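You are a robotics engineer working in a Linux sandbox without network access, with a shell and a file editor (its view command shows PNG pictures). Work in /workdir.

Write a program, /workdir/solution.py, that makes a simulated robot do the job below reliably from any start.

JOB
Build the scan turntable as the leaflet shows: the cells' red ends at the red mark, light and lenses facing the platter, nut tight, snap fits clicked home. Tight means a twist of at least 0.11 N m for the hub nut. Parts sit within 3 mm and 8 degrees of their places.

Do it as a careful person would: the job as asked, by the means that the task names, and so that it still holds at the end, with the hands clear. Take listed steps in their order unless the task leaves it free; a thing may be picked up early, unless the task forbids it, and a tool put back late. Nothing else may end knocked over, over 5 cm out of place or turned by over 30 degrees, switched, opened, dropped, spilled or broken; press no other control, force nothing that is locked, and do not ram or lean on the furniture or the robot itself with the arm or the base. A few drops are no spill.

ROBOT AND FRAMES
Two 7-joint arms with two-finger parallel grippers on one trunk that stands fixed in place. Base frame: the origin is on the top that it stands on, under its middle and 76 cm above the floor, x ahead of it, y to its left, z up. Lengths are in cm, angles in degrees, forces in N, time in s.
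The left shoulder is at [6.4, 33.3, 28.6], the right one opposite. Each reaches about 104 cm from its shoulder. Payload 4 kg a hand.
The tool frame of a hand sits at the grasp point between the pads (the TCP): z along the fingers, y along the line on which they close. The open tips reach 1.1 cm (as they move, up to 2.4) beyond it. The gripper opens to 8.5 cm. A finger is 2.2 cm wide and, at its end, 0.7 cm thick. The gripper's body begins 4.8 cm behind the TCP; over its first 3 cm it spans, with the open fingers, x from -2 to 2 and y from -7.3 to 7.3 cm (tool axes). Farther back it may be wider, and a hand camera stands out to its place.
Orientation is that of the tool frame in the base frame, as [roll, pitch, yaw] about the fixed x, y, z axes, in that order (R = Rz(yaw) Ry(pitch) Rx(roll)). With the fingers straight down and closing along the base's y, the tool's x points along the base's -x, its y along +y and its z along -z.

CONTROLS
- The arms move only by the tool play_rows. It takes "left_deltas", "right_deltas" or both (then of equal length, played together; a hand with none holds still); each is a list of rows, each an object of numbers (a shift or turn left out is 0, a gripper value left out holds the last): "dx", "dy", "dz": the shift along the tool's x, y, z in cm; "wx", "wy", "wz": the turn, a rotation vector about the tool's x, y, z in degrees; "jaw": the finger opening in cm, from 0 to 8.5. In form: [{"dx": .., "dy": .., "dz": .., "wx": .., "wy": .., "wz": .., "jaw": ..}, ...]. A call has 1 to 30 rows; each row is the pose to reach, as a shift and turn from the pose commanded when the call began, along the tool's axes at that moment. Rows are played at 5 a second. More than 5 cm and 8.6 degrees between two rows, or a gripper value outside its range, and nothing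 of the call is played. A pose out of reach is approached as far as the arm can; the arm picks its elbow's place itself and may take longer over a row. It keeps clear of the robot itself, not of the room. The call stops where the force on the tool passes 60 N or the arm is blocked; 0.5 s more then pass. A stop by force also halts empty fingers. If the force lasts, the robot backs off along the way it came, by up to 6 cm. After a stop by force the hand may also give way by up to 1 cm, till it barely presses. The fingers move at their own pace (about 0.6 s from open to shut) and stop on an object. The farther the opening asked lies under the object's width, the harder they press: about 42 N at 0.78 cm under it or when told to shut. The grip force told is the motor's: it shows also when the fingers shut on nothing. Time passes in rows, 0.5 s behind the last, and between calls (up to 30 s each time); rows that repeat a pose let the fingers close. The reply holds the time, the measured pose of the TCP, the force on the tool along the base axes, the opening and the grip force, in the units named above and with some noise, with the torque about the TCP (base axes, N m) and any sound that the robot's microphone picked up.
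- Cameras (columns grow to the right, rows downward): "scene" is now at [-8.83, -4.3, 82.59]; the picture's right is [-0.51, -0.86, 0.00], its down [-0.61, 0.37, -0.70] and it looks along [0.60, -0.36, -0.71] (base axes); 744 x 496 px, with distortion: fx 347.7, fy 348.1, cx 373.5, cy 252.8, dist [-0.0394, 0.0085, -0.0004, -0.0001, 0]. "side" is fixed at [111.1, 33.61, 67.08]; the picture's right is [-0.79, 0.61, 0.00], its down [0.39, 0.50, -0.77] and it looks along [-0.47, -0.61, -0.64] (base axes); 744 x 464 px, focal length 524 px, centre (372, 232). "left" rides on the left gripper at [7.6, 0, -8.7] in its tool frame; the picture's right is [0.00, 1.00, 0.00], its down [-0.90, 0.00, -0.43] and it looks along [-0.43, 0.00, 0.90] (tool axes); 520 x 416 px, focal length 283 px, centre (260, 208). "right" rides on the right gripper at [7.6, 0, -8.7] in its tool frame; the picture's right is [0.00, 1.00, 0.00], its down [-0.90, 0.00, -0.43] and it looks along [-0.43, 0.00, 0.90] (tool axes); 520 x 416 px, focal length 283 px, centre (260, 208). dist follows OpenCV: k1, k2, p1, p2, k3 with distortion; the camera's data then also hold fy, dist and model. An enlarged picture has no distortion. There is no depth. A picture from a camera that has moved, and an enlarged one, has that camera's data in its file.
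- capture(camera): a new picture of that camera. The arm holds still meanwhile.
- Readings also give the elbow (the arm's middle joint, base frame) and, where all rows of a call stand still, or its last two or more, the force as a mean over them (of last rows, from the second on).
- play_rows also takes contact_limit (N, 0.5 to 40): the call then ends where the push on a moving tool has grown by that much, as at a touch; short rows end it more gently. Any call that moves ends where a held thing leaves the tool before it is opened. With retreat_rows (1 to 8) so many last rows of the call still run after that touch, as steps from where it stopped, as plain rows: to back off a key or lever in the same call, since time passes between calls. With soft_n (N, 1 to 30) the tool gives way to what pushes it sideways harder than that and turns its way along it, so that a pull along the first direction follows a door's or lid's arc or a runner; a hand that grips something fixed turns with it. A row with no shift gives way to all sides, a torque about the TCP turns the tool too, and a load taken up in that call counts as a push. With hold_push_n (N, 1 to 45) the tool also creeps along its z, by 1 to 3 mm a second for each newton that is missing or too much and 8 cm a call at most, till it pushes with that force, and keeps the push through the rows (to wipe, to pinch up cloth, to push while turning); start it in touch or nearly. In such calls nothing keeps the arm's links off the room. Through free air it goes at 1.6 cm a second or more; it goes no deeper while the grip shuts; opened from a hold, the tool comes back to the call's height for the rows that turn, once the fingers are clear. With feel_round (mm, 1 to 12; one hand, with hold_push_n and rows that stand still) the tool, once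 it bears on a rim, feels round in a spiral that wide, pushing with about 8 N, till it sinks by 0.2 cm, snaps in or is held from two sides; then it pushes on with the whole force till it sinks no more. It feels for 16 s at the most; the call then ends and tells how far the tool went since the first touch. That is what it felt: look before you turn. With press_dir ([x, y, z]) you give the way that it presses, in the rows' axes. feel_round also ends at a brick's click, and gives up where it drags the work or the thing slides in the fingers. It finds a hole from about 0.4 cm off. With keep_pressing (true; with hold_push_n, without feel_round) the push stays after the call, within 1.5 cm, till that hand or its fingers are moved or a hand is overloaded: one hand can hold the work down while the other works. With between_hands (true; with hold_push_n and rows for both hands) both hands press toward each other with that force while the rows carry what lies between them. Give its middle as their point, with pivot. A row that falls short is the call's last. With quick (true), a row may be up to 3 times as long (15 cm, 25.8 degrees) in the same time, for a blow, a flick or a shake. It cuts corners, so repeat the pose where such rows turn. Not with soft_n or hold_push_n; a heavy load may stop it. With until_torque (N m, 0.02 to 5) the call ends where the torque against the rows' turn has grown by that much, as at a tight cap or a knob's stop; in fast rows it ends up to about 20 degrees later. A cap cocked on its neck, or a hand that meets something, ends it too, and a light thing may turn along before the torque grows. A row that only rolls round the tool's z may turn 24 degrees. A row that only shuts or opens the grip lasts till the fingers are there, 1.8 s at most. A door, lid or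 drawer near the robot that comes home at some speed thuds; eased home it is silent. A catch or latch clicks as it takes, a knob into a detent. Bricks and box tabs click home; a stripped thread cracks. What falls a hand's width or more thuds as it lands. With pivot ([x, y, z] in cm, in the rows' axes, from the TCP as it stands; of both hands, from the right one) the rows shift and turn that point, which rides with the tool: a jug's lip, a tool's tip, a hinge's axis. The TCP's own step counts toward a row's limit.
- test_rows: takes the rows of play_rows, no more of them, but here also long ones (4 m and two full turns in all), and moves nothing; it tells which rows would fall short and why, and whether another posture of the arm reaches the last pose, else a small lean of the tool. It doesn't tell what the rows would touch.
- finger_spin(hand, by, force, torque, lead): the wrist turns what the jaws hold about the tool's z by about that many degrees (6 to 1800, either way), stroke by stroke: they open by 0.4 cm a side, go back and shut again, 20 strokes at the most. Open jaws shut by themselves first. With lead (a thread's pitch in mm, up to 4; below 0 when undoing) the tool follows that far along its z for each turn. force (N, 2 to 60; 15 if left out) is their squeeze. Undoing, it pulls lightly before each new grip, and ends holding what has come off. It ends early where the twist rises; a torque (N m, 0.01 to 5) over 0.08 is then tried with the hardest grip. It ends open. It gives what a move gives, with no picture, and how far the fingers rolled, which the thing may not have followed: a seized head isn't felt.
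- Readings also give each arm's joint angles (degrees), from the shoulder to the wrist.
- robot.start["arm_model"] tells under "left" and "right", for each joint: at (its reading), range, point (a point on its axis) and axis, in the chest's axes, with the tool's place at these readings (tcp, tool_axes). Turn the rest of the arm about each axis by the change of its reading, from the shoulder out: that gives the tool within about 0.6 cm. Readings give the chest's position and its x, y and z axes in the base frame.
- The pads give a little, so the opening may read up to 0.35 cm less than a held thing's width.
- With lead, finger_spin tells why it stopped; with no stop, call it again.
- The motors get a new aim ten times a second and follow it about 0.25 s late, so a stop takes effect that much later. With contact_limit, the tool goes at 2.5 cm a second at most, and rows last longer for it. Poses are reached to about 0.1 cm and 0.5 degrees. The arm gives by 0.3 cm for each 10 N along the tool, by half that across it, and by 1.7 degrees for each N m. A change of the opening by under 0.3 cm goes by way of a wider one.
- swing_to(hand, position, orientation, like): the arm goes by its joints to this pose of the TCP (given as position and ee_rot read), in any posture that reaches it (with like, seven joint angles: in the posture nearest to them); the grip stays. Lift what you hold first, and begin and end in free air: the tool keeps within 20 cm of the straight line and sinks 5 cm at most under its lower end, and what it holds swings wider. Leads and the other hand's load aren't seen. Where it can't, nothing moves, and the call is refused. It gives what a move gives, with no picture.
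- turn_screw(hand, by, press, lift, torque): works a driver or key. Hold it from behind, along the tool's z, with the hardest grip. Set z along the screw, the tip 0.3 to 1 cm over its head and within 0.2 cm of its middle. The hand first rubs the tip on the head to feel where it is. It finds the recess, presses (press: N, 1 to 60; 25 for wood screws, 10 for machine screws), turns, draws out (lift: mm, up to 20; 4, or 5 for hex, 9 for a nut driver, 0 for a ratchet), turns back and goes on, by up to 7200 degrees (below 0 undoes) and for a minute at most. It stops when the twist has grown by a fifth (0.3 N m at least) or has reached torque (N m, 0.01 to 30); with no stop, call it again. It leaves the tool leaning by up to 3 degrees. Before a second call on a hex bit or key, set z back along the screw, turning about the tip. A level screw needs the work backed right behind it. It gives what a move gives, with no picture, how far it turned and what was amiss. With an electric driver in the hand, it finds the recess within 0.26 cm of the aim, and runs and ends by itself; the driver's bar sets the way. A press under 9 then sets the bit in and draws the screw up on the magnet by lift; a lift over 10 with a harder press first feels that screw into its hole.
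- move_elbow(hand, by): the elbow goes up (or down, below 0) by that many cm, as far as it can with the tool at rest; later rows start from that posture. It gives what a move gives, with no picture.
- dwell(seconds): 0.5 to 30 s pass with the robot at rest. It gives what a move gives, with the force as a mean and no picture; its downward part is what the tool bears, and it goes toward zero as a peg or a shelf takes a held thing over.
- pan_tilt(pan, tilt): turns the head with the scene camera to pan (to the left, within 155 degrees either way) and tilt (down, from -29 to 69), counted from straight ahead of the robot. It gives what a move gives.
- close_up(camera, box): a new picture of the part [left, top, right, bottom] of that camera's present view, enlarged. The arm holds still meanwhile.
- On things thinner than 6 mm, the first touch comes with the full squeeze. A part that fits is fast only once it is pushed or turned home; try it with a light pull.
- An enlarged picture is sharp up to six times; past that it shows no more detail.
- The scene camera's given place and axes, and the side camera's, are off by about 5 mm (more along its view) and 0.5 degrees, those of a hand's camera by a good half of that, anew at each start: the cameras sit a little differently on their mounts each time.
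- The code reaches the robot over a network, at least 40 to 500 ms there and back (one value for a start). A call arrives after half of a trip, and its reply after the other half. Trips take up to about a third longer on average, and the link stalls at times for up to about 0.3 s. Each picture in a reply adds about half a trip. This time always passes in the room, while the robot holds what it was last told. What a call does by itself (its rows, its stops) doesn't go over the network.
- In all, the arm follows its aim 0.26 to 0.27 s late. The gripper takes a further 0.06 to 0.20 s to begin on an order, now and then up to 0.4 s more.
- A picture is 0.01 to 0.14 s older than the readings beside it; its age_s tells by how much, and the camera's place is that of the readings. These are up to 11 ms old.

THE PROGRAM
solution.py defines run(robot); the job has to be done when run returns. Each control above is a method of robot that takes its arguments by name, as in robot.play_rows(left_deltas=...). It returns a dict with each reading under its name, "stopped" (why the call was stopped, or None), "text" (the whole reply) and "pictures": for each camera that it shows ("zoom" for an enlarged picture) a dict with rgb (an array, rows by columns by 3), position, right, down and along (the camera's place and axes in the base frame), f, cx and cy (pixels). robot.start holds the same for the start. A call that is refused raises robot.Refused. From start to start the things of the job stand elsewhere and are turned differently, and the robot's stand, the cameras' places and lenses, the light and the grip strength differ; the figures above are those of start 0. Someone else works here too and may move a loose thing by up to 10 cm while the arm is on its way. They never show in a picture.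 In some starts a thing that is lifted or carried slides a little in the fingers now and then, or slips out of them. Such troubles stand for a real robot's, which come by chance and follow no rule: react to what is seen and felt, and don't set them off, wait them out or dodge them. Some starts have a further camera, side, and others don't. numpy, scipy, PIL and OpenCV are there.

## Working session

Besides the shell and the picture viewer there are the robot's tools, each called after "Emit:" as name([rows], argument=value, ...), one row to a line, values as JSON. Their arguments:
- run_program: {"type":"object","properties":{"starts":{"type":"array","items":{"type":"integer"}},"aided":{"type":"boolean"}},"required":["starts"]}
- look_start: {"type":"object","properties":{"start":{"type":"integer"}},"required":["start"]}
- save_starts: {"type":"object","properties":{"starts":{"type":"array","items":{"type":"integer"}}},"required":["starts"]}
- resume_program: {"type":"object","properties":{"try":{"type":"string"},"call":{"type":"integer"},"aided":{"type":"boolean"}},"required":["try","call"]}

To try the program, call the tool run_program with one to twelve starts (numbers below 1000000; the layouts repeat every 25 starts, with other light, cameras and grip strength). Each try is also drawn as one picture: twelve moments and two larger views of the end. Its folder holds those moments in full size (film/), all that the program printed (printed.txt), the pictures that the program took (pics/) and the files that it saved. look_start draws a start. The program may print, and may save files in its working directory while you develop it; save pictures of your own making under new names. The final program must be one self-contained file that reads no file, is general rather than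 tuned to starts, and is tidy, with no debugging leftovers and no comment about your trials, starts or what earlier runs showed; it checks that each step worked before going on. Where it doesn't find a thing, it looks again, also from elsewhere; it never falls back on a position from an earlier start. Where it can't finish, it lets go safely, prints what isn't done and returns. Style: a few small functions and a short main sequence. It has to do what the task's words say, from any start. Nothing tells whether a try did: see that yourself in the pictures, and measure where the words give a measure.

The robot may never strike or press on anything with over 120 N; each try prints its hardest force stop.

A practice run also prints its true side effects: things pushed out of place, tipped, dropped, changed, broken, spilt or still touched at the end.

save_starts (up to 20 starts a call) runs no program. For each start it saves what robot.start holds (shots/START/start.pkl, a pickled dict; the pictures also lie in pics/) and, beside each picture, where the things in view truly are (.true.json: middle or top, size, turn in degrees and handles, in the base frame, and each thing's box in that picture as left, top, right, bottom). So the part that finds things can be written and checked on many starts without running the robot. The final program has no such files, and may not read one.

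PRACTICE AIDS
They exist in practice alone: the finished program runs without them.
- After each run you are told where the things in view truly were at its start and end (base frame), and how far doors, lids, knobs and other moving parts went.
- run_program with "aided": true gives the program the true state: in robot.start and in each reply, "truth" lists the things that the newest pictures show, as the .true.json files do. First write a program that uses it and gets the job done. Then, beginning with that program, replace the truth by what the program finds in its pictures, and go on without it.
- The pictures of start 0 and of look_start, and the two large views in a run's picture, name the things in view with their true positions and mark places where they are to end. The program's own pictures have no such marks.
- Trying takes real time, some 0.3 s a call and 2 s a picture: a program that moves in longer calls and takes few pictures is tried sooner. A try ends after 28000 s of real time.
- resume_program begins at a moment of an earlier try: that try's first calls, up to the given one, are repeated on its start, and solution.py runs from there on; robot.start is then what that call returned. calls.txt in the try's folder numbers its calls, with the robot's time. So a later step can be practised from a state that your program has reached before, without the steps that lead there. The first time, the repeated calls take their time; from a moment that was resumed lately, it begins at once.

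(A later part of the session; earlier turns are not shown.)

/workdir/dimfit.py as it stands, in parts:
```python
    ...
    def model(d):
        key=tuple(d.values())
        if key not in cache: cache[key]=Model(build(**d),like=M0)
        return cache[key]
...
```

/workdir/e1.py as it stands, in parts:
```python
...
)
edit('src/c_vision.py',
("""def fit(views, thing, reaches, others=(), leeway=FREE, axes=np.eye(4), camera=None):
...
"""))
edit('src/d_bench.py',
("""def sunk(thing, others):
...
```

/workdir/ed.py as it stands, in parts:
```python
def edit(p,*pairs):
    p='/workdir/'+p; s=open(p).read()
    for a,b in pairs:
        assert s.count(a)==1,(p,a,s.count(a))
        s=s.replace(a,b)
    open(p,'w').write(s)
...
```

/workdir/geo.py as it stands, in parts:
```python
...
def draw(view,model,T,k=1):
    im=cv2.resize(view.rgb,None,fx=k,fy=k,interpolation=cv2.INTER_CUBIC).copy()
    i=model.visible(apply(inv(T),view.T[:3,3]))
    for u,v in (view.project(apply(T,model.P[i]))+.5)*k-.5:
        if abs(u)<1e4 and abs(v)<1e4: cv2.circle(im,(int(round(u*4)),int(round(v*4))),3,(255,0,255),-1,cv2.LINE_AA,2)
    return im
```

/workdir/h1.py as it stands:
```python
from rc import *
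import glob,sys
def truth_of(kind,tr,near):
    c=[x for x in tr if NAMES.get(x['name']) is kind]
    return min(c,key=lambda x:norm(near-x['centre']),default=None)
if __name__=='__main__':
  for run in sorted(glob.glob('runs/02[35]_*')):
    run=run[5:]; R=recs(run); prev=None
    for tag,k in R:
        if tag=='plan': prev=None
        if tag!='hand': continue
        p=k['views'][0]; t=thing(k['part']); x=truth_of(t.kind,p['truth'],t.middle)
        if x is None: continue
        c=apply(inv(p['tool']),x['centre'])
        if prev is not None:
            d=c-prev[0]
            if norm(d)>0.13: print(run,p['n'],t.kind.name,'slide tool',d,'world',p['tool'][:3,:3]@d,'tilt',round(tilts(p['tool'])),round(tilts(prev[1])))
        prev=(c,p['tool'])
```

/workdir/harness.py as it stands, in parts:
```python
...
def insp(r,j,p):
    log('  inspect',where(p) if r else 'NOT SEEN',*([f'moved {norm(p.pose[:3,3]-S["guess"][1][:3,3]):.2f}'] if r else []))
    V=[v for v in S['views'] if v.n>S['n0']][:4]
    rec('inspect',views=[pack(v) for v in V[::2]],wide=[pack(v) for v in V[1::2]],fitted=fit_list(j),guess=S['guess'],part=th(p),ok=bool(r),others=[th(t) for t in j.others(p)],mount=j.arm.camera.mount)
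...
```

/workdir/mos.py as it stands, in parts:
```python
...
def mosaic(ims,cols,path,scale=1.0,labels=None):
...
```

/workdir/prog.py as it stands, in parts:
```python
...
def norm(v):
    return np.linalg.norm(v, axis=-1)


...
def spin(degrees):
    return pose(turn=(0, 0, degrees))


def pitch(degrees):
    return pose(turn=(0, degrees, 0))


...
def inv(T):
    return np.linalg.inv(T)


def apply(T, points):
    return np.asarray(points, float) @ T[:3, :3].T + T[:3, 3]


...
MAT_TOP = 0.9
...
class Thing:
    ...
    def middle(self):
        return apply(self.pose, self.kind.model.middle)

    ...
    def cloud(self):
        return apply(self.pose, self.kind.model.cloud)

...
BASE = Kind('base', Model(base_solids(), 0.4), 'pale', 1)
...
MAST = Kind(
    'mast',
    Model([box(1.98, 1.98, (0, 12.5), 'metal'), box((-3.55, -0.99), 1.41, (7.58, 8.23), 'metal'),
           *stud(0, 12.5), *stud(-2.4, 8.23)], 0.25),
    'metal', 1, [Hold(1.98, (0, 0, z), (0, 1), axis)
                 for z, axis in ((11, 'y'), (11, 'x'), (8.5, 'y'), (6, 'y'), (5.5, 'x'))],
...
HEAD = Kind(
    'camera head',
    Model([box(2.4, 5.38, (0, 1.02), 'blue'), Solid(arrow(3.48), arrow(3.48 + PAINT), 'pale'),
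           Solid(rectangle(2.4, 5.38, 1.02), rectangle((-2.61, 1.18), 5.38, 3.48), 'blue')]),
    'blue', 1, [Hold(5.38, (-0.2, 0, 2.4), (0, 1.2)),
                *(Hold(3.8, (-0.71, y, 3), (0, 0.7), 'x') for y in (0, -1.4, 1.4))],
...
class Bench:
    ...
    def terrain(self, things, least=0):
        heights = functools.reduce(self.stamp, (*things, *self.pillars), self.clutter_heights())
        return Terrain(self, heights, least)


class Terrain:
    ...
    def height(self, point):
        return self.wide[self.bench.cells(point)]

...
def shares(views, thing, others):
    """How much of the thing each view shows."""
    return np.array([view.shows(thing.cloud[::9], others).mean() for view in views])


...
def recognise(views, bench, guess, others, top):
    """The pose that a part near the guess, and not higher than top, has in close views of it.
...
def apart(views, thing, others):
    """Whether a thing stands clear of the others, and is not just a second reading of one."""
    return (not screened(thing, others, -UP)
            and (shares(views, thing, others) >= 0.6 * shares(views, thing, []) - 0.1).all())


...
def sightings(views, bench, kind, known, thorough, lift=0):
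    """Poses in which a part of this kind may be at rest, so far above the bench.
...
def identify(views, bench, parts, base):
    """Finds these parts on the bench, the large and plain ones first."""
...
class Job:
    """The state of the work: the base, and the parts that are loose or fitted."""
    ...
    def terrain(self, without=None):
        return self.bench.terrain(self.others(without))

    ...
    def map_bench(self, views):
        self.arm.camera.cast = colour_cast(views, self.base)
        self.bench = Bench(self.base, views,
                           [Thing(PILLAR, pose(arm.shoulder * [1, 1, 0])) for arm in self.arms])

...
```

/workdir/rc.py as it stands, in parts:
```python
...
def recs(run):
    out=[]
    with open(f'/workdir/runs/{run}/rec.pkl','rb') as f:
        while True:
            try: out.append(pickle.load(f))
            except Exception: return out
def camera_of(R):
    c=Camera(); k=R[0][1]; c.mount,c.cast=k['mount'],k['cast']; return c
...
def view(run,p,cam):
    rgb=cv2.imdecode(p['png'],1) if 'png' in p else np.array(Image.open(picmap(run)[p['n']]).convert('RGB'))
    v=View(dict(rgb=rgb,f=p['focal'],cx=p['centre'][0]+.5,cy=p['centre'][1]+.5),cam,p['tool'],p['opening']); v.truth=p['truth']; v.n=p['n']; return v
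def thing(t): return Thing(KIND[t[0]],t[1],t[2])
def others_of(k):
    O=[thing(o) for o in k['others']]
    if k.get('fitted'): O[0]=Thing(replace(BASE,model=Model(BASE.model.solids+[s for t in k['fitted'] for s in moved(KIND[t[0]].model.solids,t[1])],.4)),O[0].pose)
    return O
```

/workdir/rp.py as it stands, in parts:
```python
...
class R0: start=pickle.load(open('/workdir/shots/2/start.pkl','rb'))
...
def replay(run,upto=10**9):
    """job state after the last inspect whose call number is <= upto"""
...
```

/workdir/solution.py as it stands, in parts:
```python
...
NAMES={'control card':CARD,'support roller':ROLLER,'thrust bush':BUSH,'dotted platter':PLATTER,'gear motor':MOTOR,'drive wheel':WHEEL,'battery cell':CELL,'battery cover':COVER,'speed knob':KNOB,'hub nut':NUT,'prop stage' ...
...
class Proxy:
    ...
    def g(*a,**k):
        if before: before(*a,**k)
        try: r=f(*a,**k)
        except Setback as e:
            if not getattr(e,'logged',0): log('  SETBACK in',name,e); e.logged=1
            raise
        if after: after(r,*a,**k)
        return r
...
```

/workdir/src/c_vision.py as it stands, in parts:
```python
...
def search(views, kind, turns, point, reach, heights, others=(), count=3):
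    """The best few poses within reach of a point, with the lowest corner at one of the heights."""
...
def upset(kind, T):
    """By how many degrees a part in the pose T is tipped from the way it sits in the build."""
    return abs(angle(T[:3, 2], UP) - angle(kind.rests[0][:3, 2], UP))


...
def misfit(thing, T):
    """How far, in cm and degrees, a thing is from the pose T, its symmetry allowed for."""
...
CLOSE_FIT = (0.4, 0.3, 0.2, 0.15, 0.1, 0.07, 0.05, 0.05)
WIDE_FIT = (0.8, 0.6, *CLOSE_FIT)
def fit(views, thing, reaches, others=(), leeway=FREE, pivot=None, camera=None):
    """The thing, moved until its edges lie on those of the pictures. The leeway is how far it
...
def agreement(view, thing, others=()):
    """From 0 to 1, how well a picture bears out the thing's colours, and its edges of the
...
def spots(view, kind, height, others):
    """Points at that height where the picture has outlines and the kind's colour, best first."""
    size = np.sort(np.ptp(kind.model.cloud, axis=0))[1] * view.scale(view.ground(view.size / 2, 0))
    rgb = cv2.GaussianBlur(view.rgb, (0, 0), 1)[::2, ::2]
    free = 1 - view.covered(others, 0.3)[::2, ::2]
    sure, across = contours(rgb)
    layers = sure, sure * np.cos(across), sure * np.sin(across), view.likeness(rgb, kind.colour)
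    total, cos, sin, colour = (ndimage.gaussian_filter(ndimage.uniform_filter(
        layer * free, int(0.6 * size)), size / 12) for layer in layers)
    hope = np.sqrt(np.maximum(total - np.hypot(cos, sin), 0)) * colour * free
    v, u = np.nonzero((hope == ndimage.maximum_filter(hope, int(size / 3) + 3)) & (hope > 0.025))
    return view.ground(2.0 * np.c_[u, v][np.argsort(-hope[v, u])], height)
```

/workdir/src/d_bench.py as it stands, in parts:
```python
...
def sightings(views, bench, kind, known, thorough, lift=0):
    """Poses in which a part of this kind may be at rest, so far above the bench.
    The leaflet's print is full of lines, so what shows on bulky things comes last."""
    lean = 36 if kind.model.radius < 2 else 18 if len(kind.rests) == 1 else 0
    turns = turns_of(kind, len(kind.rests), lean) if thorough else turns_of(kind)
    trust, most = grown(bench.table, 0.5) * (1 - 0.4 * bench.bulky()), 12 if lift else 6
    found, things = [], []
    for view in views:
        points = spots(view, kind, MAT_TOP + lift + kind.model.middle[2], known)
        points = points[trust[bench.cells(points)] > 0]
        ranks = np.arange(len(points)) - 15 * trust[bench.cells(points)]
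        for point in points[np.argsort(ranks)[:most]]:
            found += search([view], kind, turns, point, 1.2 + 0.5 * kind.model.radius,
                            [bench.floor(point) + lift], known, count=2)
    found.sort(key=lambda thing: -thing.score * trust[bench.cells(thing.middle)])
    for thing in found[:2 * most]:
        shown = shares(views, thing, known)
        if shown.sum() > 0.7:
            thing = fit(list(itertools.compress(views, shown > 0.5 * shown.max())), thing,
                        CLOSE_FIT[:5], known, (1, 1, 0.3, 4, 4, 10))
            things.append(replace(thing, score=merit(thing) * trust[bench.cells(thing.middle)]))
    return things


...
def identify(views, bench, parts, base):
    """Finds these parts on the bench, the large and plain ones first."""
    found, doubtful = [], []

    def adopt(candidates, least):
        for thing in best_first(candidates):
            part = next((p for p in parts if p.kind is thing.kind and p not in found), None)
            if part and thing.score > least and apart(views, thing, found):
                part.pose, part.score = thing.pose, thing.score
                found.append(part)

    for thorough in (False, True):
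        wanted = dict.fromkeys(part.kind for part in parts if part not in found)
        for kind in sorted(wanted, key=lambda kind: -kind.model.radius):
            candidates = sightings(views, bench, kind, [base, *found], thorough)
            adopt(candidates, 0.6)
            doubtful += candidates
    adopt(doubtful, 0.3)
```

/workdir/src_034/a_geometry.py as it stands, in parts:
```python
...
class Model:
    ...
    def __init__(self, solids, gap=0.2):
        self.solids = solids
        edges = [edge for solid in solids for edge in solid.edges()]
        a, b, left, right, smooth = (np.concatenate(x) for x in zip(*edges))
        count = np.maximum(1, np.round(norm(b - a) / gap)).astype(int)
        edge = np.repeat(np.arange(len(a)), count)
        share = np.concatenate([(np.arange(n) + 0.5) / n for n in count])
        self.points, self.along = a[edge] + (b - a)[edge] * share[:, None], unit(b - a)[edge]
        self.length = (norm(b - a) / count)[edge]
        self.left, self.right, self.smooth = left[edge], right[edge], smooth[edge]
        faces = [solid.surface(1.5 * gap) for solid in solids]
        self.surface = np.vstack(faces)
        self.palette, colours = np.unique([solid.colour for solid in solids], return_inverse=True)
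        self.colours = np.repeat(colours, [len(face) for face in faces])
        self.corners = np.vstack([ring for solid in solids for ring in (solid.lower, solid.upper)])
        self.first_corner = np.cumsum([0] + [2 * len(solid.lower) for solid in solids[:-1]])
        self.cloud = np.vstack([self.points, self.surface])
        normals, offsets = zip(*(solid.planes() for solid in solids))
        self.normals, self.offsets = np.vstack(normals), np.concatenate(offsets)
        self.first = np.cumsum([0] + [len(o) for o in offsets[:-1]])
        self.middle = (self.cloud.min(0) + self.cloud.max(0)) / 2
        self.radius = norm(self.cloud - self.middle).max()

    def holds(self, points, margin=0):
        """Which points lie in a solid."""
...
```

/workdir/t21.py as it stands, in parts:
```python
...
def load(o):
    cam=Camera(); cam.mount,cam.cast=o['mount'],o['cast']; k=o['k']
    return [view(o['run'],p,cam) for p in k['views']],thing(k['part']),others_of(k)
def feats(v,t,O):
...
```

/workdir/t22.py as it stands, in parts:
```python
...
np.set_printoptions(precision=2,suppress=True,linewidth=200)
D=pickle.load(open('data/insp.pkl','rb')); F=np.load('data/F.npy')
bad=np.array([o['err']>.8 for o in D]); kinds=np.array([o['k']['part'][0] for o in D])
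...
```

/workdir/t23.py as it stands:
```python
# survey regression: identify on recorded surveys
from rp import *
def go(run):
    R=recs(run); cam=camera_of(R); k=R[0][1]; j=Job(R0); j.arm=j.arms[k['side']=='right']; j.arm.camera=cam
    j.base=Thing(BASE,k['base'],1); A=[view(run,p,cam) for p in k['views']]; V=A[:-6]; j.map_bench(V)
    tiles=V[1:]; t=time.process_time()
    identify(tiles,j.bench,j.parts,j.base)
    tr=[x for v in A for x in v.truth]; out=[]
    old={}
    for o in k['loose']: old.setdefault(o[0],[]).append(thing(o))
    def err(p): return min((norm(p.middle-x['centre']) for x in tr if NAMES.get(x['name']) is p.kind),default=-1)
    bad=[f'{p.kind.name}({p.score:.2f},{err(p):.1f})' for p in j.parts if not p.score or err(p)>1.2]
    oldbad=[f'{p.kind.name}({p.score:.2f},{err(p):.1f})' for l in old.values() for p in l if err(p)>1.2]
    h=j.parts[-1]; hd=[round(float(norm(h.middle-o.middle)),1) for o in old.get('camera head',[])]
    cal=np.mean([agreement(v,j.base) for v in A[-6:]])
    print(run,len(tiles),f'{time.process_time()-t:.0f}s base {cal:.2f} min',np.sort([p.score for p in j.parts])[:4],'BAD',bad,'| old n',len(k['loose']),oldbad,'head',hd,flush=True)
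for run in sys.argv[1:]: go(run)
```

```bash
cd /workdir && cat > t24.py <<'EOF'
from rp import *
ims=[]
for run in sys.argv[1:]:
    R=recs(run); cam=camera_of(R); k=R[0][1]; j=Job(R0); j.arm=j.arms[k['side']=='right']; j.arm.camera=cam
    j.base=Thing(BASE,k['base'],1); A=[view(run,p,cam) for p in k['views']]; V=A[:-6]; j.map_bench(V); tiles=V[1:]
    x=[x for v in A for x in v.truth if x['name']=='camera mast'][0]; P=np.array(x['centre']); print(run,x.get('turn'),apply(inv(j.base.pose),P),[ (o[2]) for o in k['loose'] if o[0]=='mast'])
    known=[j.base]+[thing(o) for o in k['loose'] if o[0] in('platter','cover')]
    C=sightings(tiles,j.bench,MAST,known,False)
    print([(round(float(norm(c.middle-P)),1),round(float(c.score),2)) for c in C])
    good=[thing(kk['part']) for tag,kk in R if tag=='inspect' and kk['part'][0]=='mast' and norm(thing(kk['part']).middle-P)<.5][0]
    sh=shares(tiles,good,known); print(sh)
    for v,s in zip(tiles,sh):
        if s>.05:
            pts=spots(v,MAST,MAT_TOP+MAST.model.middle[2],known)
            f=fit([v],good,CLOSE_FIT[:5],[],(1,1,.3,4,4,10))
            print(v.n,round(s,2),round(agreement(v,good),2),round(f.score,2),norm((pts-P)[:10,:2]).round(1)); ims.append(draw(v,[good]))
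mosaic(ims,3,'tmp.png',scale=.8)
EOF
python t24.py 034_start83 033_start72 033_start58 034_start67
```

```text
034_start83 None [48.43  0.41 -1.1 ] [np.float64(0.34557302670680146)]
[(93.4, 0.24), (93.5, 0.2), (53.4, 0.29), (16.0, 0.27), (94.4, 0.23), (93.7, 0.13), (93.3, 0.21), (53.2, 0.19), (11.9, 0.38), (60.3, 0.28), (50.4, 0.22), (14.1, 0.19)]
[0.   0.   0.   0.   0.15 1.   1.   0.15 0.   0.   0.   0.  ]
17 0.15 0.6 0.66 [14.3 34.8 13.2 23.2 21.5  9.5 27.2 29.6 35.8 34.8]
19 1.0 0.64 0.65 [11.7 19.4 11.3  6.5  2.1  7.8 23.8 19.2 17.5 21.3]
21 1.0 0.58 0.65 [13.6  7.6  1.4 29.6  6.6 26.6  8.8 17.4 20.1 11.1]
23 0.15 0.67 0.72 [15.5  9.3 16.5 34.7 21.8 29.2 34.4 32.6 12.8 25.7]
033_start72 None [26.29 19.34  4.6 ] [np.float64(0.35472454018817795)]
[(34.2, 0.27), (51.4, 0.31), (0.2, 0.55), (74.3, 0.28), (34.2, 0.27), (44.8, 0.27), (53.2, 0.43), (43.4, 0.17), (78.9, 0.26), (16.6, 0.19), (34.5, 0.28), (46.9, 0.27)]
[0.   0.   0.   0.   0.   0.   0.2  1.   0.11 0.   0.   0.  ]
21 0.2 0.36 0.47 [16.5 24.8 17.2 23.5  9.8 22.5 27.9 23.8  4.4  3.9]
23 1.0 0.52 0.55 [15.   0.4 21.4 26.2 26.6 15.2  6.9  6.7  6.6  7.3]
25 0.11 0.34 0.36 [25.8 29.2  9.5  6.5 15.5 17.2 17.3 23.5 25.7 29.8]
033_start58 None [48.43  0.5  -1.1 ] [np.float64(0.42818280749381205)]
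[(54.0, 0.22), (93.6, 0.22), (60.5, 0.32), (93.8, 0.26), (93.3, 0.24), (11.9, 0.37), (51.7, 0.19), (94.7, 0.21), (93.6, 0.41), (93.4, 0.26), (53.3, 0.24), (51.4, 0.26)]
[0.   0.   0.   0.   0.14 1.   0.81 0.14 0.   0.   0.   0.  ]
17 0.14 0.61 0.66 [14.5 12.9 35.3 23.  21.5  8.9 27.1 29.5 34.3 32.6]
19 1.0 0.57 0.69 [11.6 19.3 11.3  6.5  2.1  7.8 24.1 19.4 17.7 12.3]
21 0.81 0.55 0.65 [13.1  2.3  6.6 11.8 15.3 19.4 16.7 25.  23.5 21.7]
23 0.14 0.64 0.7 [15.6  8.9 10.7 26.  34.8 17.6 22.  29.4 32.2 34.9]
034_start67 None [47.99  3.84 -1.09] [np.float64(0.5598032582882977)]
[(72.7, 0.43), (8.3, 0.16), (73.2, 0.31), (72.1, 0.34), (49.0, 0.16), (14.7, 0.15), (55.2, 0.25), (52.0, 0.25), (67.6, 0.25), (6.1, 0.14), (68.2, 0.17), (49.7, 0.19)]
[0.   0.   0.   0.   0.68 1.   1.   0.   0.   0.   0.   0.  ]
19 0.68 0.58 0.72 [14.7 40.2 10.8  2.6 14.5 22.4 29.7 23.9 27.5 24.1]
21 1.0 0.62 0.69 [12.7  8.1 12.3 21.   1.4 21.7  5.8 19.8 22.7 10.8]
23 1.0 0.58 0.59 [13.7  8.1 10.8 17.7  3.3 22.8 16.6  3.4 19.2  9.1]
```

View /workdir/tmp.png

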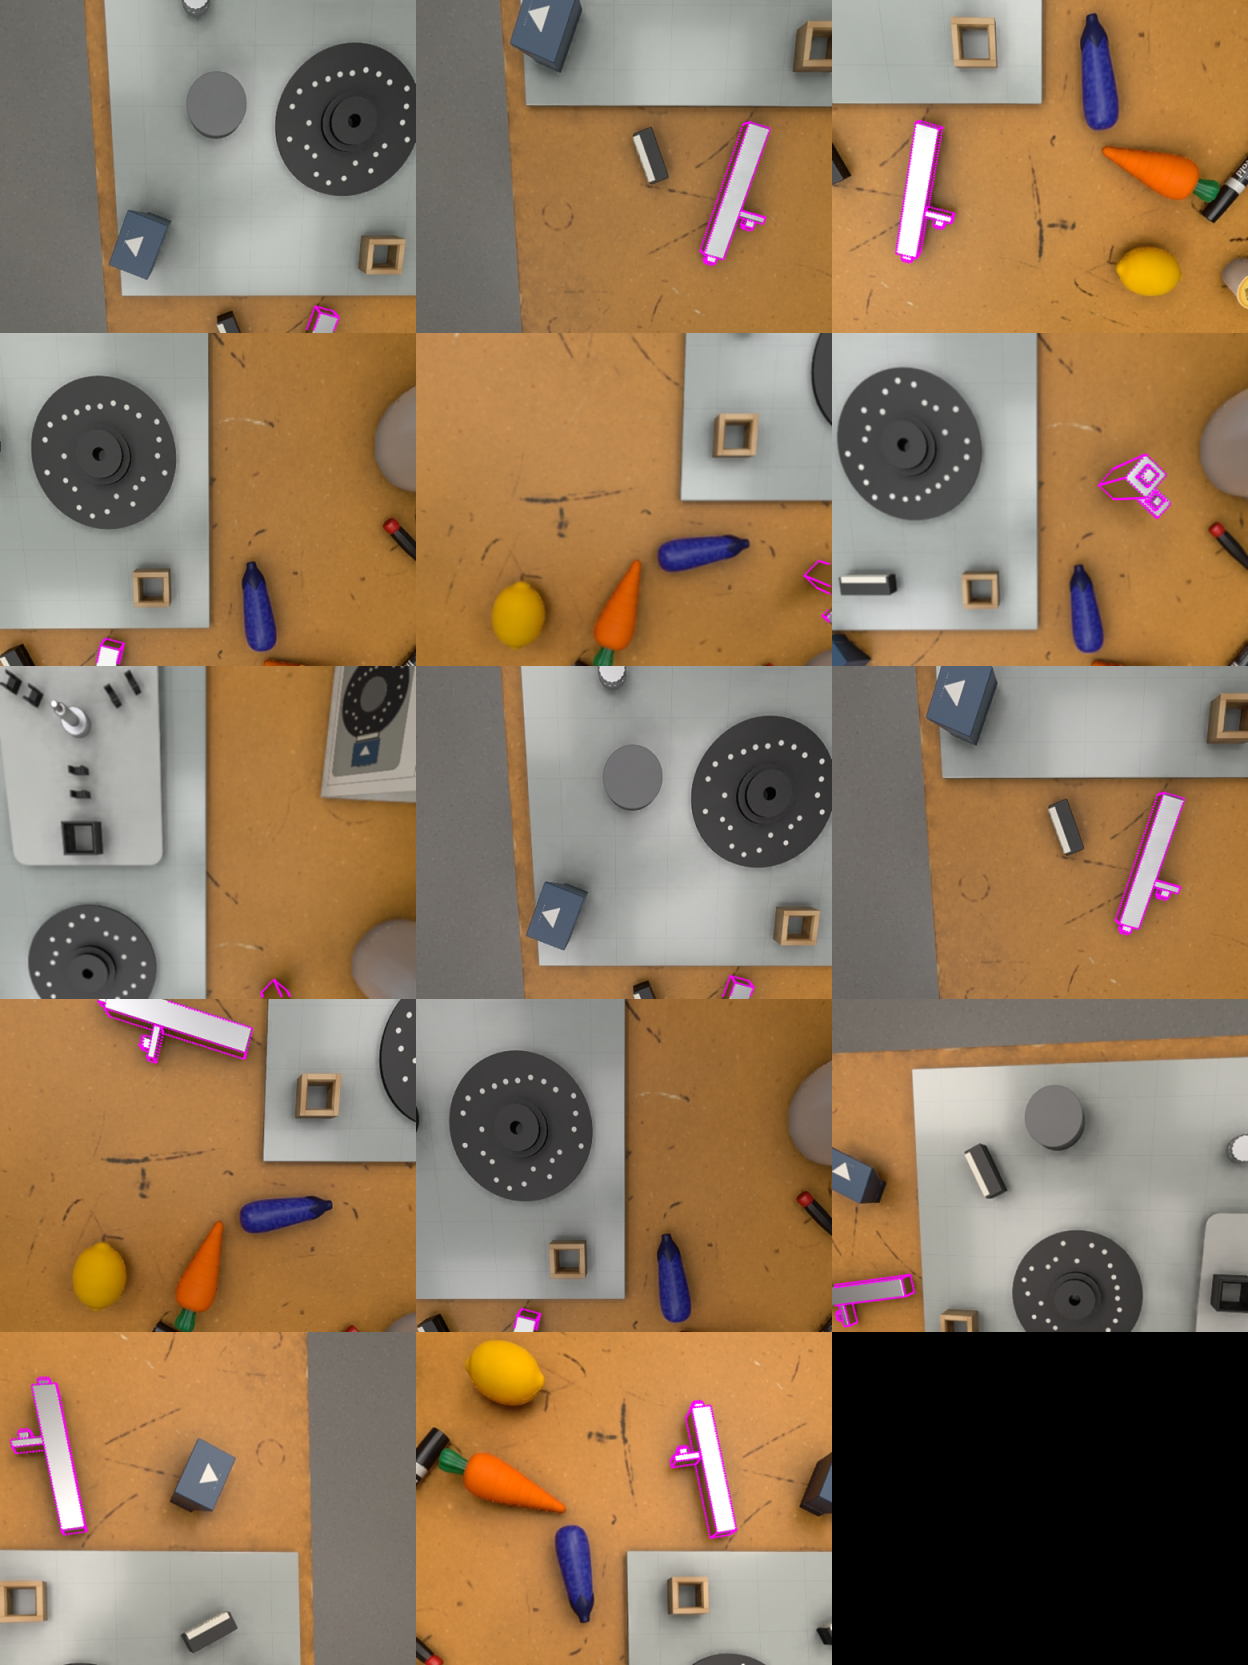

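```bash
cd /workdir && cat > t25.py <<'EOF'
from rp import *
for run in sys.argv[1:]:
    R=recs(run); cam=camera_of(R); k=R[0][1]; j=Job(R0); j.arm=j.arms[k['side']=='right']; j.arm.camera=cam
    j.base=Thing(BASE,k['base'],1); A=[view(run,p,cam) for p in k['views']]; V=A[:-6]; j.map_bench(V); tiles=V[1:]
    x=[x for v in A for x in v.truth if x['name']=='camera mast'][0]; P=np.array(x['centre']); print(run)
    good=[thing(kk['part']) for tag,kk in R if tag=='inspect' and kk['part'][0]=='mast' and norm(thing(kk['part']).middle-P)<.5][0]
    s0=prog.sightings; f0=prog.search
    def srch(views,kind,*a,**k):
        r=f0(views,kind,*a,**k)
        if kind is MAST:
            for t in r:
                if norm(t.middle-P)<3: print('   coarse',views[0].n,np.round(misfit(t,good.pose),1),round(float(t.score),2))
        return r
    def s(views,bench,kind,known,th,lift=0):
        C=s0(views,bench,kind,known,th,lift)
        if kind is MAST: print(th,[(round(float(norm(c.middle-P)),1),round(float(c.score),2)) for c in C], [apart(views,c,known[1:]) for c in C if norm(c.middle-P)<1])
        return C
    prog.sightings=s; prog.search=srch
    identify(tiles,j.bench,j.parts,j.base); prog.sightings=s0; prog.search=f0
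    print([(p.kind.name,round(float(p.score),2)) for p in j.parts if norm((p.middle-P)[:2])<6])
EOF
python t25.py 034_start83 033_start72 > o1.txt & python t25.py 033_start58 034_start67 >o2.txt; wait; cat o1.txt o2.txt
```

```text
034_start83
False [(22.4, 0.13), (22.0, 0.2), (23.6, 0.13), (93.4, 0.24), (28.9, 0.14), (22.3, 0.18), (93.5, 0.2), (30.6, 0.11), (29.1, 0.17), (53.4, 0.29), (29.2, 0.13), (28.2, 0.15)] []
   coarse 19 [  2.3 179.5] 0.53
   coarse 19 [1.5 6.7] 0.5
   coarse 19 [0.4 5.3] 0.58
   coarse 19 [  2.3 179.5] 0.58
   coarse 19 [  2.7 179.5] 0.57
   coarse 19 [ 2.7 90. ] 0.56
   coarse 21 [ 1.6 90. ] 0.6
   coarse 21 [  1.8 179.5] 0.58
   coarse 21 [ 2.3 90. ] 0.47
   coarse 21 [  2.6 179.5] 0.44
True [(2.4, 0.13), (0.4, 0.25), (1.5, 0.27), (2.2, 0.28), (2.8, 0.11), (3.2, 0.26), (1.8, 0.21), (67.1, 0.1), (1.5, 0.18), (63.3, 0.16), (75.9, 0.17), (46.6, 0.12)] [np.True_]
[]
033_start72
   coarse 23 [0.1 3.8] 0.38
   coarse 23 [ 2.3 92.2] 0.29
False [(22.1, 0.13), (20.6, 0.13), (19.1, 0.17), (34.2, 0.27), (16.7, 0.07), (20.4, 0.12), (20.8, 0.13), (21.0, 0.15), (20.5, 0.18), (19.8, 0.13), (51.4, 0.31), (19.4, 0.16)] []
   coarse 23 [0.1 3.8] 0.38
True [(68.7, 0.15), (69.2, 0.11), (68.0, 0.16), (11.7, 0.14), (12.8, 0.21), (44.5, 0.08), (68.6, 0.11), (39.3, 0.09), (12.1, 0.29), (57.3, 0.11), (39.9, 0.11), (61.5, 0.1)] []
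[]
033_start58
False [(22.4, 0.14), (22.2, 0.16), (28.9, 0.15), (22.2, 0.17), (29.4, 0.14), (28.8, 0.12), (54.0, 0.22), (93.6, 0.22), (60.5, 0.32), (93.8, 0.26), (93.3, 0.24), (30.9, 0.1)] []
   coarse 19 [  2.3 179.5] 0.53
   coarse 19 [ 2.3 90. ] 0.5
   coarse 19 [0.2 5.3] 0.57
   coarse 19 [ 2.2 90. ] 0.57
   coarse 19 [  2.7 179.5] 0.56
   coarse 19 [ 2.8 90. ] 0.53
   coarse 21 [ 1.4 90. ] 0.52
   coarse 21 [  1.7 179.5] 0.51
   coarse 21 [  2.5 179.5] 0.46
   coarse 21 [ 2.5 90. ] 0.45
True [(0.1, 0.4), (1.3, 0.27), (2.9, 0.22), (3.1, 0.36), (1.9, 0.16), (2.2, 0.25), (75.9, 0.2), (67.8, 0.1), (49.8, 0.15), (84.2, 0.21), (2.2, 0.14), (18.8, 0.14)] [np.True_]
[('mast', 0.4)]
034_start67
False [(23.0, 0.17), (29.4, 0.14), (72.7, 0.43), (8.3, 0.16), (27.6, 0.18), (23.5, 0.1), (25.7, 0.14), (25.7, 0.15), (24.5, 0.1), (73.2, 0.31), (72.1, 0.34), (25.9, 0.27)] []
   coarse 19 [0.3 0.9] 0.42
   coarse 19 [ 2.8 90.2] 0.36
   coarse 21 [0.4 0.9] 0.55
   coarse 21 [ 1.9 90.1] 0.47
   coarse 21 [1.1 0.9] 0.54
   coarse 21 [ 2.6 90.1] 0.48
   coarse 23 [1.9 0.9] 0.48
   coarse 23 [0.2 0.9] 0.52
   coarse 23 [ 1.7 90.1] 0.43
True [(0.4, 0.32), (52.3, 0.08), (17.4, 0.09), (1.0, 0.17), (50.8, 0.08), (36.1, 0.06), (0.1, 0.53), (36.9, 0.11), (51.4, 0.05), (52.9, 0.1), (55.4, 0.13), (53.9, 0.1)] [np.True_, np.True_, np.True_]
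[('mast', 0.53)]
```

```bash
cd /workdir && python - <<'EOF'
from ed import *
edit('src/d_bench.py',
("    for thing in found[:2 * most]:\n","    for thing in found[:5 * most]:\n"),
('''                        CLOSE_FIT[:5], known, (1, 1, 0.3, 4, 4, 10))''','''                        WIDE_FIT[0 if kind is MAST else 2:7], known, (1, 1, 0.3, 4, 4, 10))'''),
("sorted(wanted, key=lambda kind: -kind.model.radius)","sorted(wanted, key=lambda kind: -kind.model.breadth)"))
edit('src/a_geometry.py',("        self.radius = norm(self.cloud - self.middle).max()\n","        self.radius = norm(self.cloud - self.middle).max()\n        self.breadth = np.median(np.ptp(self.cloud, axis=0))\n"))
edit('src/c_vision.py',("np.sort(np.ptp(kind.model.cloud, axis=0))[1] * view.scale","kind.model.breadth * view.scale"))
EOF
python build.py; python lint.py
(timeout 570 python t23.py 034_start74 034_start86 034_start83 034_start67 034_start85 034_start63 034_start64 034_start65 034_start94 034_start73 > o1.txt 2>&1 &
timeout 570 python t23.py $(ls runs | grep -E '^033_') > o2.txt 2>&1; wait); cat o1.txt o2.txt
```

```text
1924 lines
BIG match 29
034_start74 12 48s base 0.65 min [0.55 0.57 0.58 0.59] BAD [] | old n 17 ['mast(0.32,14.6)'] head [0.0]
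034_start86 12 50s base 0.63 min [0.57 0.58 0.59 0.59] BAD [] | old n 17 [] head [0.0]
034_start83 12 59s base 0.64 min [0.55 0.61 0.61 0.62] BAD [] | old n 17 [] head [0.1]
034_start67 12 59s base 0.62 min [0.41 0.53 0.54 0.57] BAD [] | old n 17 [] head [0.4]
034_start85 12 88s base 0.59 min [0.5  0.56 0.57 0.57] BAD [] | old n 17 [] head [0.0]
034_start63 12 54s base 0.65 min [0.53 0.58 0.6  0.61] BAD [] | old n 17 [] head [0.3]
034_start64 12 55s base 0.65 min [0.53 0.53 0.55 0.59] BAD [] | old n 17 [] head [0.0]
034_start65 12 62s base 0.65 min [0.46 0.55 0.55 0.57] BAD [] | old n 17 [] head [0.0]
034_start94 12 62s base 0.68 min [0.55 0.56 0.59 0.6 ] BAD [] | old n 17 [] head [0.0]
033_start52 12 43s base 0.64 min [0.58 0.6  0.61 0.63] BAD [] | old n 17 [] head [0.0]
033_start53 12 42s base 0.60 min [0.51 0.55 0.57 0.63] BAD [] | old n 17 [] head [0.0]
033_start55 11 48s base 0.66 min [0.54 0.55 0.58 0.6 ] BAD [] | old n 17 ['roller(0.60,47.3)'] head [0.6]
033_start56 12 42s base 0.64 min [0.61 0.65 0.66 0.67] BAD [] | old n 17 [] head [0.0]
033_start58 12 64s base 0.64 min [0.52 0.6  0.6  0.61] BAD [] | old n 17 [] head [0.0]
033_start60 12 64s base 0.66 min [0.54 0.58 0.6  0.6 ] BAD [] | old n 17 ['mast(0.45,1.8)'] head [0.0]
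033_start66 12 45s base 0.67 min [0.6  0.61 0.64 0.64] BAD [] | old n 17 [] head [0.0]
033_start71 12 53s base 0.63 min [0.6  0.62 0.62 0.65] BAD [] | old n 17 [] head [0.0]
033_start72 12 68s base 0.56 min [0.39 0.55 0.56 0.58] BAD ['motor(0.66,1.5)'] | old n 17 ['motor(0.69,1.5)', 'mast(0.35,11.7)'] head [0.0]
033_start87 12 62s base 0.63 min [0.58 0.6  0.6  0.61] BAD ['motor(0.85,1.3)'] | old n 17 ['motor(0.85,1.3)'] head [0.0]
```

```bash
cd /workdir && cat > t26.py <<'EOF'
from rp import *
D=pickle.load(open('data/insp.pkl','rb')); half=int(sys.argv[1]); B={}; res=[]
runs=sorted({o['run'] for o in D})[half::2]
D=[(i,o) for i,o in enumerate(D) if o['run'] in runs]
for i,o in D:
    run=o['run']
    if run not in B:
        B.clear(); B[run]=replay(run,0)[0]
    j=B[run]; k=o['k']; cam=j.arm.camera; V=[view(run,p,cam) for p in k['views']]; g=thing(k['guess']); old=thing(k['part']); O=others_of(k)
    top=max(j.bench.terrain(O).height(g.middle),1); t=time.process_time()
    b=recognise(V,j.bench,g,O,top); t=time.process_time()-t
    tr=[x for p in k['views'] for x in p['truth'] if NAMES.get(x['name']) is g.kind]
    e=min((norm(b.middle-x['centre']) for x in tr),default=-1); d,a=misfit(b,old.pose)
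    res.append((i,g.kind.name,old.score,b.score,o['err'],e,d,a,t))
    if (o['err']>.8 and b.score>.36) or (o['err']<=.8 and (d>.15 or a>4 or b.score<.46)): print(i,run,g.kind.name,f'score {old.score:.2f}->{b.score:.2f} err {o["err"]:.2f}->{e:.2f} diff {d:.2f} {a:.0f}deg {t:.1f}s',flush=True)
pickle.dump(res,open(f'data/res{half}.pkl','wb')); print('done',len(res),sum(r[-1] for r in res))
EOF
(timeout 3000 python t26.py 0 > o1.txt 2>&1 & timeout 3000 python t26.py 1 > o2.txt 2>&1; wait); cat o1.txt o2.txt
```

```text
2 029_start27 cell score 0.60->0.68 err 0.31->0.08 diff 0.24 0deg 0.5s
48 029_start33 mast score 0.44->0.46 err 0.05->0.05 diff 0.01 0deg 2.3s
66 029_start38 light score 0.49->0.59 err 0.03->0.08 diff 0.09 4deg 0.6s
238 033_start58 roller score 0.69->0.71 err 0.14->0.12 diff 0.21 0deg 0.6s
242 033_start58 mast score 0.57->0.55 err 1.83->0.07 diff 1.81 90deg 2.6s
243 033_start58 mast score 0.69->0.58 err 1.79->0.03 diff 1.78 90deg 0.7s
275 033_start72 camera head score 0.42->0.46 err -1.00->-1.00 diff 0.45 180deg 1.3s
318 034_start65 light score 0.44->0.54 err 0.04->0.41 diff 0.40 13deg 1.3s
382 034_start83 mast score 0.60->0.55 err 0.02->0.16 diff 0.15 2deg 2.4s
412 034_start86 light score 0.49->0.40 err 38.58->39.11 diff 3.17 40deg 6.2s
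414 034_start86 light score 0.51->0.50 err 0.13->0.11 diff 0.06 179deg 1.3s
done 227 278.3218081080001
127 030_start47 camera head score 0.41->0.41 err -1.00->-1.00 diff 0.00 0deg 4.0s
195 032_start70 roller score 0.71->0.72 err 0.13->0.11 diff 0.21 0deg 0.7s
245 033_start60 cell score 0.61->0.67 err 0.32->0.09 diff 0.26 0deg 0.5s
252 033_start60 camera head score 0.45->0.52 err -1.00->-1.00 diff 0.01 180deg 1.0s
253 033_start60 camera head score 0.43->0.32 err -1.00->-1.00 diff 0.65 180deg 6.0s
348 034_start74 mast score 0.48->0.38 err 14.01->14.61 diff 0.72 1deg 4.9s
351 034_start74 mast score 0.49->0.37 err 16.58->13.97 diff 5.09 180deg 4.7s
352 034_start74 mast score 0.55->0.43 err 16.50->16.72 diff 0.38 1deg 4.8s
357 034_start74 mast score 0.41->0.40 err 14.18->13.13 diff 4.52 9deg 5.7s
358 034_start74 mast score 0.43->0.39 err 13.38->15.51 diff 3.87 139deg 5.5s
359 034_start74 mast score 0.45->0.37 err 15.44->14.97 diff 4.97 152deg 5.5s
360 034_start74 mast score 0.45->0.46 err 14.86->16.28 diff 1.57 177deg 5.5s
361 034_start74 mast score 0.44->0.44 err 14.48->14.41 diff 0.38 31deg 5.7s
362 034_start74 mast score 0.45->0.38 err 12.71->13.09 diff 4.46 180deg 5.7s
369 034_start74 mast score 0.46->0.37 err 13.50->13.25 diff 2.23 148deg 4.0s
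370 034_start74 mast score 0.44->0.45 err 12.90->13.28 diff 5.22 70deg 4.6s
371 034_start74 mast score 0.53->0.40 err 13.41->13.40 diff 6.35 180deg 4.4s
372 034_start74 mast score 0.53->0.39 err 14.54->14.14 diff 5.97 106deg 4.5s
374 034_start74 mast score 0.48->0.37 err 14.55->14.53 diff 0.20 25deg 4.6s
397 034_start85 camera head score 0.42->0.50 err -1.00->-1.00 diff 0.01 180deg 1.1s
done 208 278.6857194880002
```

```bash
cd /workdir && cat > t27.py <<'EOF'
from rp import *
from t21 import feats,D
ims=[]
for i in map(int,sys.argv[1:]):
    o=D[i]; run=o['run']; j=replay(run,0)[0]; k=o['k']; cam=j.arm.camera; V=[view(run,p,cam) for p in k['views']]; g=thing(k['guess']); old=thing(k['part']); O=others_of(k)
    b=recognise(V,j.bench,g,O,max(j.bench.terrain(O).height(g.middle),1))
    print(i,'old',np.array([feats(v,old,O)[:3] for v in V]).ravel(),upset(old.kind,old.pose).round(),'new',np.array([feats(v,b,O)[:3] for v in V]).ravel(),upset(b.kind,b.pose).round(),'guess',upset(g.kind,g.pose).round())
    ims+=[cv2.resize(x,(300,240),interpolation=cv2.INTER_AREA) for x in (V[0].rgb,V[1].rgb,draw(V[0],[old]),draw(V[0],[b]))]
mosaic(ims,4,'tmp.png')
EOF
python t27.py 252 397 253 275 127 318 414
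```

```text
252 old [0.63 0.58 0.59 0.54 0.49 0.6 ] 0.0 new [0.84 0.78 0.4  0.73 0.68 0.4 ] 0.0 guess 2.0
397 old [0.57 0.53 0.61 0.55 0.5  0.58] 0.0 new [0.78 0.71 0.38 0.73 0.68 0.4 ] 0.0 guess 1.0
253 old [0.53 0.41 0.64 0.63 0.41 0.71] 70.0 new [0.43 0.36 0.62 0.51 0.46 0.61] 0.0 guess 22.0
275 old [0.46 0.35 0.66 0.5  0.43 0.69] 55.0 new [0.69 0.68 0.83 0.37 0.33 0.67] 180.0 guess 26.0
127 old [0.66 0.62 0.72 0.44 0.3  0.5 ] 178.0 new [0.66 0.62 0.72 0.44 0.3  0.5 ] 178.0 guess 30.0
318 old [0.81 0.79 0.38 0.81 0.78 0.47] 0.0 new [0.82 0.78 0.36 0.86 0.84 0.51] 13.0 guess 23.0
414 old [0.85 0.81 0.62 0.86 0.84 0.36] 179.0 new [0.82 0.81 0.47 0.75 0.69 0.33] 0.0 guess 13.0
```

View /workdir/tmp.png

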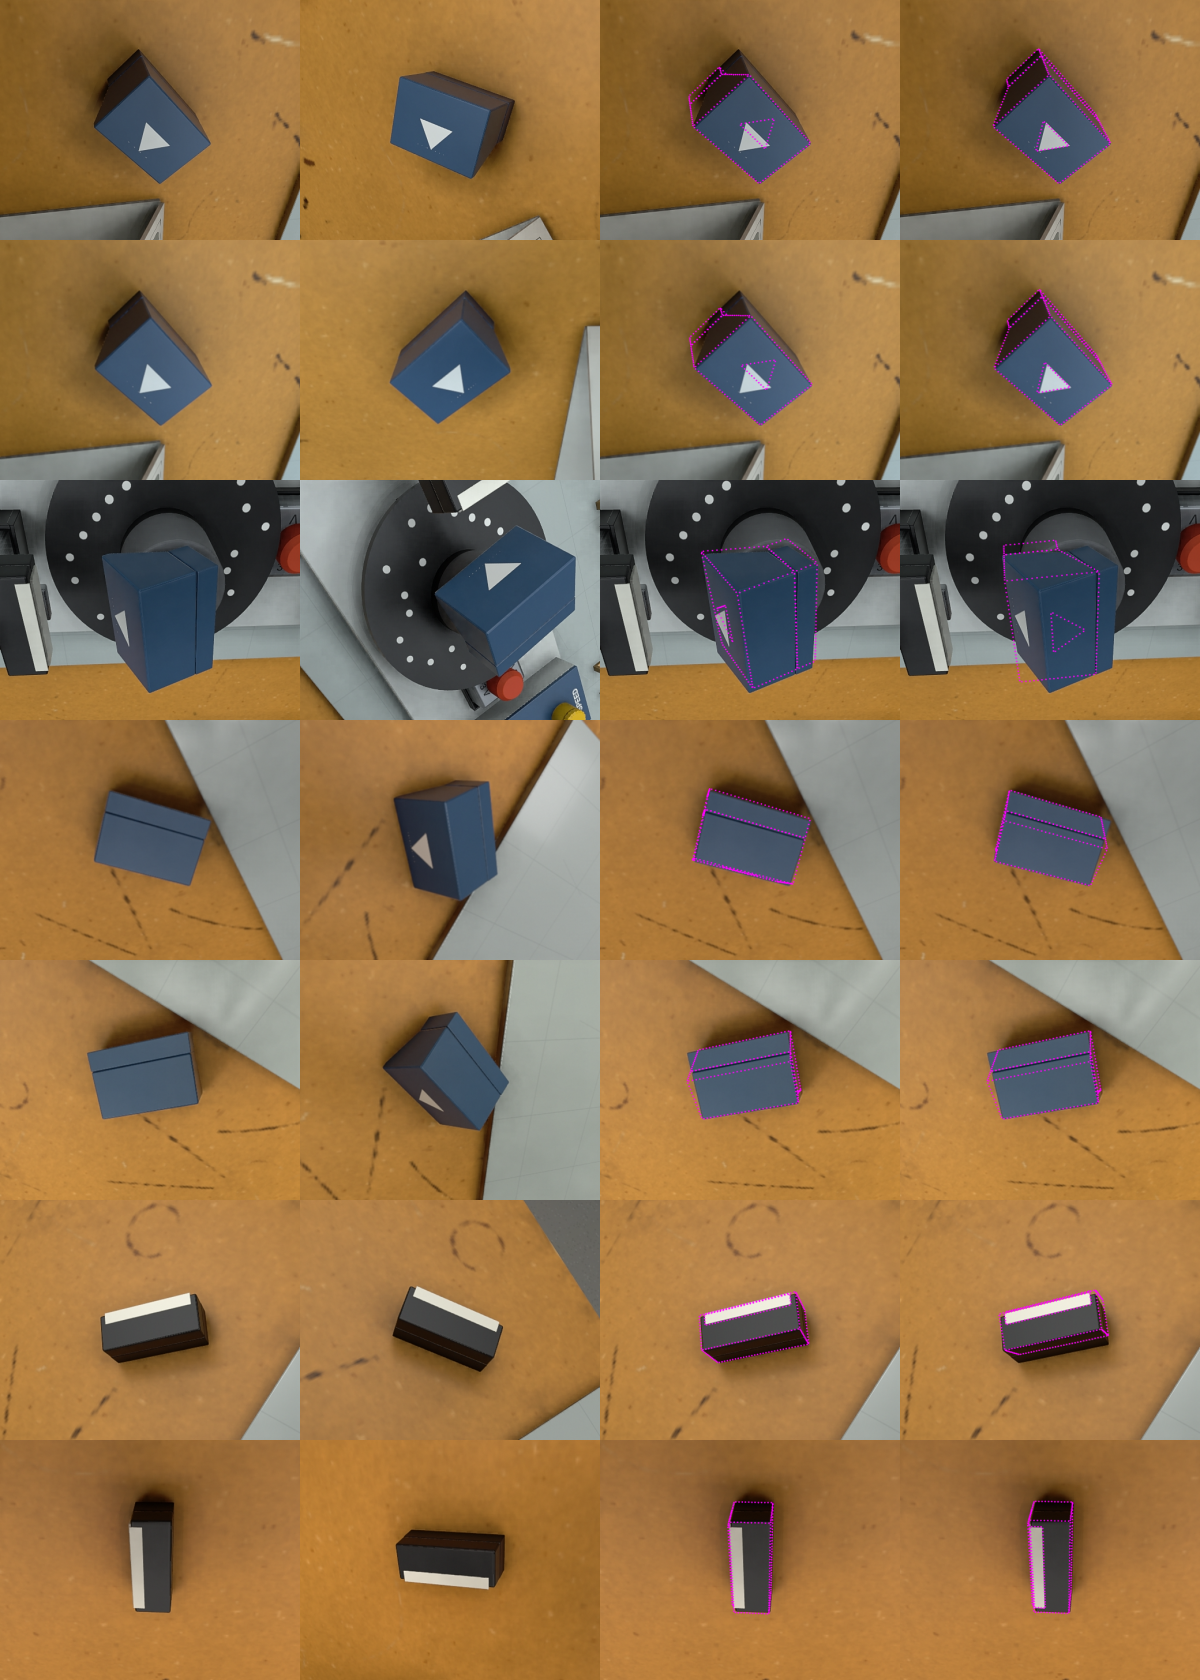

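```bash
cd /workdir && sed -n '/== camera head/,$p' runs/033_start72/log.txt | grep -vE "play_rows|base moved|sink" | cut -c1-170 | head -30; sed -n '/== camera head/,$p' runs/030_start47/log.txt | grep -E "inspect|grip|SETBACK|DONE" | cut -c1-170 | head -20; cat > t28.py <<'EOF'
from rp import *
from t21 import feats,D
ims=[]
for i in (275,127,253):
    o=D[i]; run=o['run']; j=replay(run,0)[0]; k=o['k']; cam=j.arm.camera; V=[view(run,p,cam) for p in k['views']]; old=thing(k['part']); O=others_of(k)
    C=search(V,HEAD,np.array([spin(a)@pitch(-60) for a in range(0,360,8)]),old.middle,1.5,np.arange(old.cloud[:,2].min()-.6,old.cloud[:,2].min()+.7,.3),count=2)
    b=max((fit(V,c,CLOSE_FIT,O) for c in C),key=lambda t:t.score)
    print(i,np.array([feats(v,b,O)[:3] for v in V]).ravel(),b.score,upset(HEAD,b.pose),b.cloud[:,2].min())
    ims+=[draw(v,[b],1.2) for v in V]
mosaic(ims,2,'tmp.png')
EOF
python t28.py
```

```text
[572 1312s] == camera head
[578 1325s]   inspect NOT SEEN
[580 1334s]   whereabouts 1 ['camera head at [ 43.47 -10.4   -0.65] upset 25.8 score 0.45']
[586 1346s]   inspect camera head at [ 43.64 -10.44  -0.67] upset 54.9 score 0.42 moved 2.36
[586 1346s]   grip w 5.38 open 6.7 cost 0 tilt 35->20 goal [ 9.51 -0.14 12.5 ] tool [0.07 0.   3.14]
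[594 1364s]   in hand: seen-held [0.02 0.01 0.02] [-0.02 -0.2   0.09] score 0.12 
[594 1364s]   picked opening 5.39 q [-95.  48.   2. 106. -54.  46. -37.]
[601 1378s]   in hand: seen-held [-0.24  0.01  0.74] [-0.01 -0.21  0.11] score 0.40 
[606 1388s]   inserted [-0.2   0.04 -0.24] 0 F [ 1.57 -5.4   7.37]
[618 1408s]   inspect camera head at [ 8.47 -0.12 14.6 ] upset 9.8 score 0.64 moved 0.75
[618 1408s]   grip w 3.8 open 5.1 cost 3 tilt 10->0 goal [ 9.51 -0.14 12.5 ] tool [-0.71  0.    4.55]
[624 1419s]   in hand: seen-held [-0.05 -0.02  0.01] [0.47 0.31 0.01] score 0.58 
[624 1419s]   picked opening 3.78 q [-14.  16.  -1. 111.  10.  59. -38.]
[626 1423s]   in hand: seen-held [-0.05 -0.02  0.02] [0.51 0.32 0.04] score 0.60 
[631 1432s]   inserted [-0.04  0.01  0.12] 1 F [-1.16 -2.51  7.44]
[639 1444s]   inspect camera head at [ 8.76 -0.1  14.37] upset 0.0 score 0.62 moved 0.03
[639 1444s] DONE camera head [-0.05  0.04  0.13] 0.7deg cpu 149 real 2852
[640 1447s] END 17
[620 1296s]   inspect camera head at [ 43.97 -10.2   -0.27] upset 178.4 score 0.41 moved 3.78
[620 1296s]   grip w 5.38 open 6.7 cost 30 tilt 51->40 goal [32.55 -5.76  0.  ] tool [-1.72  0.    1.12]
[646 1343s]   inspect camera head at [31.88 -2.48  0.55] upset 0.0 score 0.77 moved 3.29
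[646 1343s]   grip w 3.8 open 5.1 cost 0 tilt 0->0 goal [ 9.55 -0.07 12.54] tool [-0.71  0.    4.55]
[668 1382s]   inspect camera head at [ 8.87 -0.03 14.35] upset 0.0 score 0.62 moved 0.10
[668 1382s] DONE camera head [0.03 0.04 0.06] 0.3deg cpu 102 real 2249
275 [0.79 0.74 0.69 0.83 0.8  0.69] 0.6419984032325793 65.70183609396996 0.008049373861443554
127 [0.83 0.82 0.64 0.81 0.77 0.53] 0.6114419857827254 65.2115002201632 0.08181600419918755
253 [0.76 0.72 0.66 0.9  0.85 0.74] 0.6598188293088453 67.15498444408253 9.276399282153484
```

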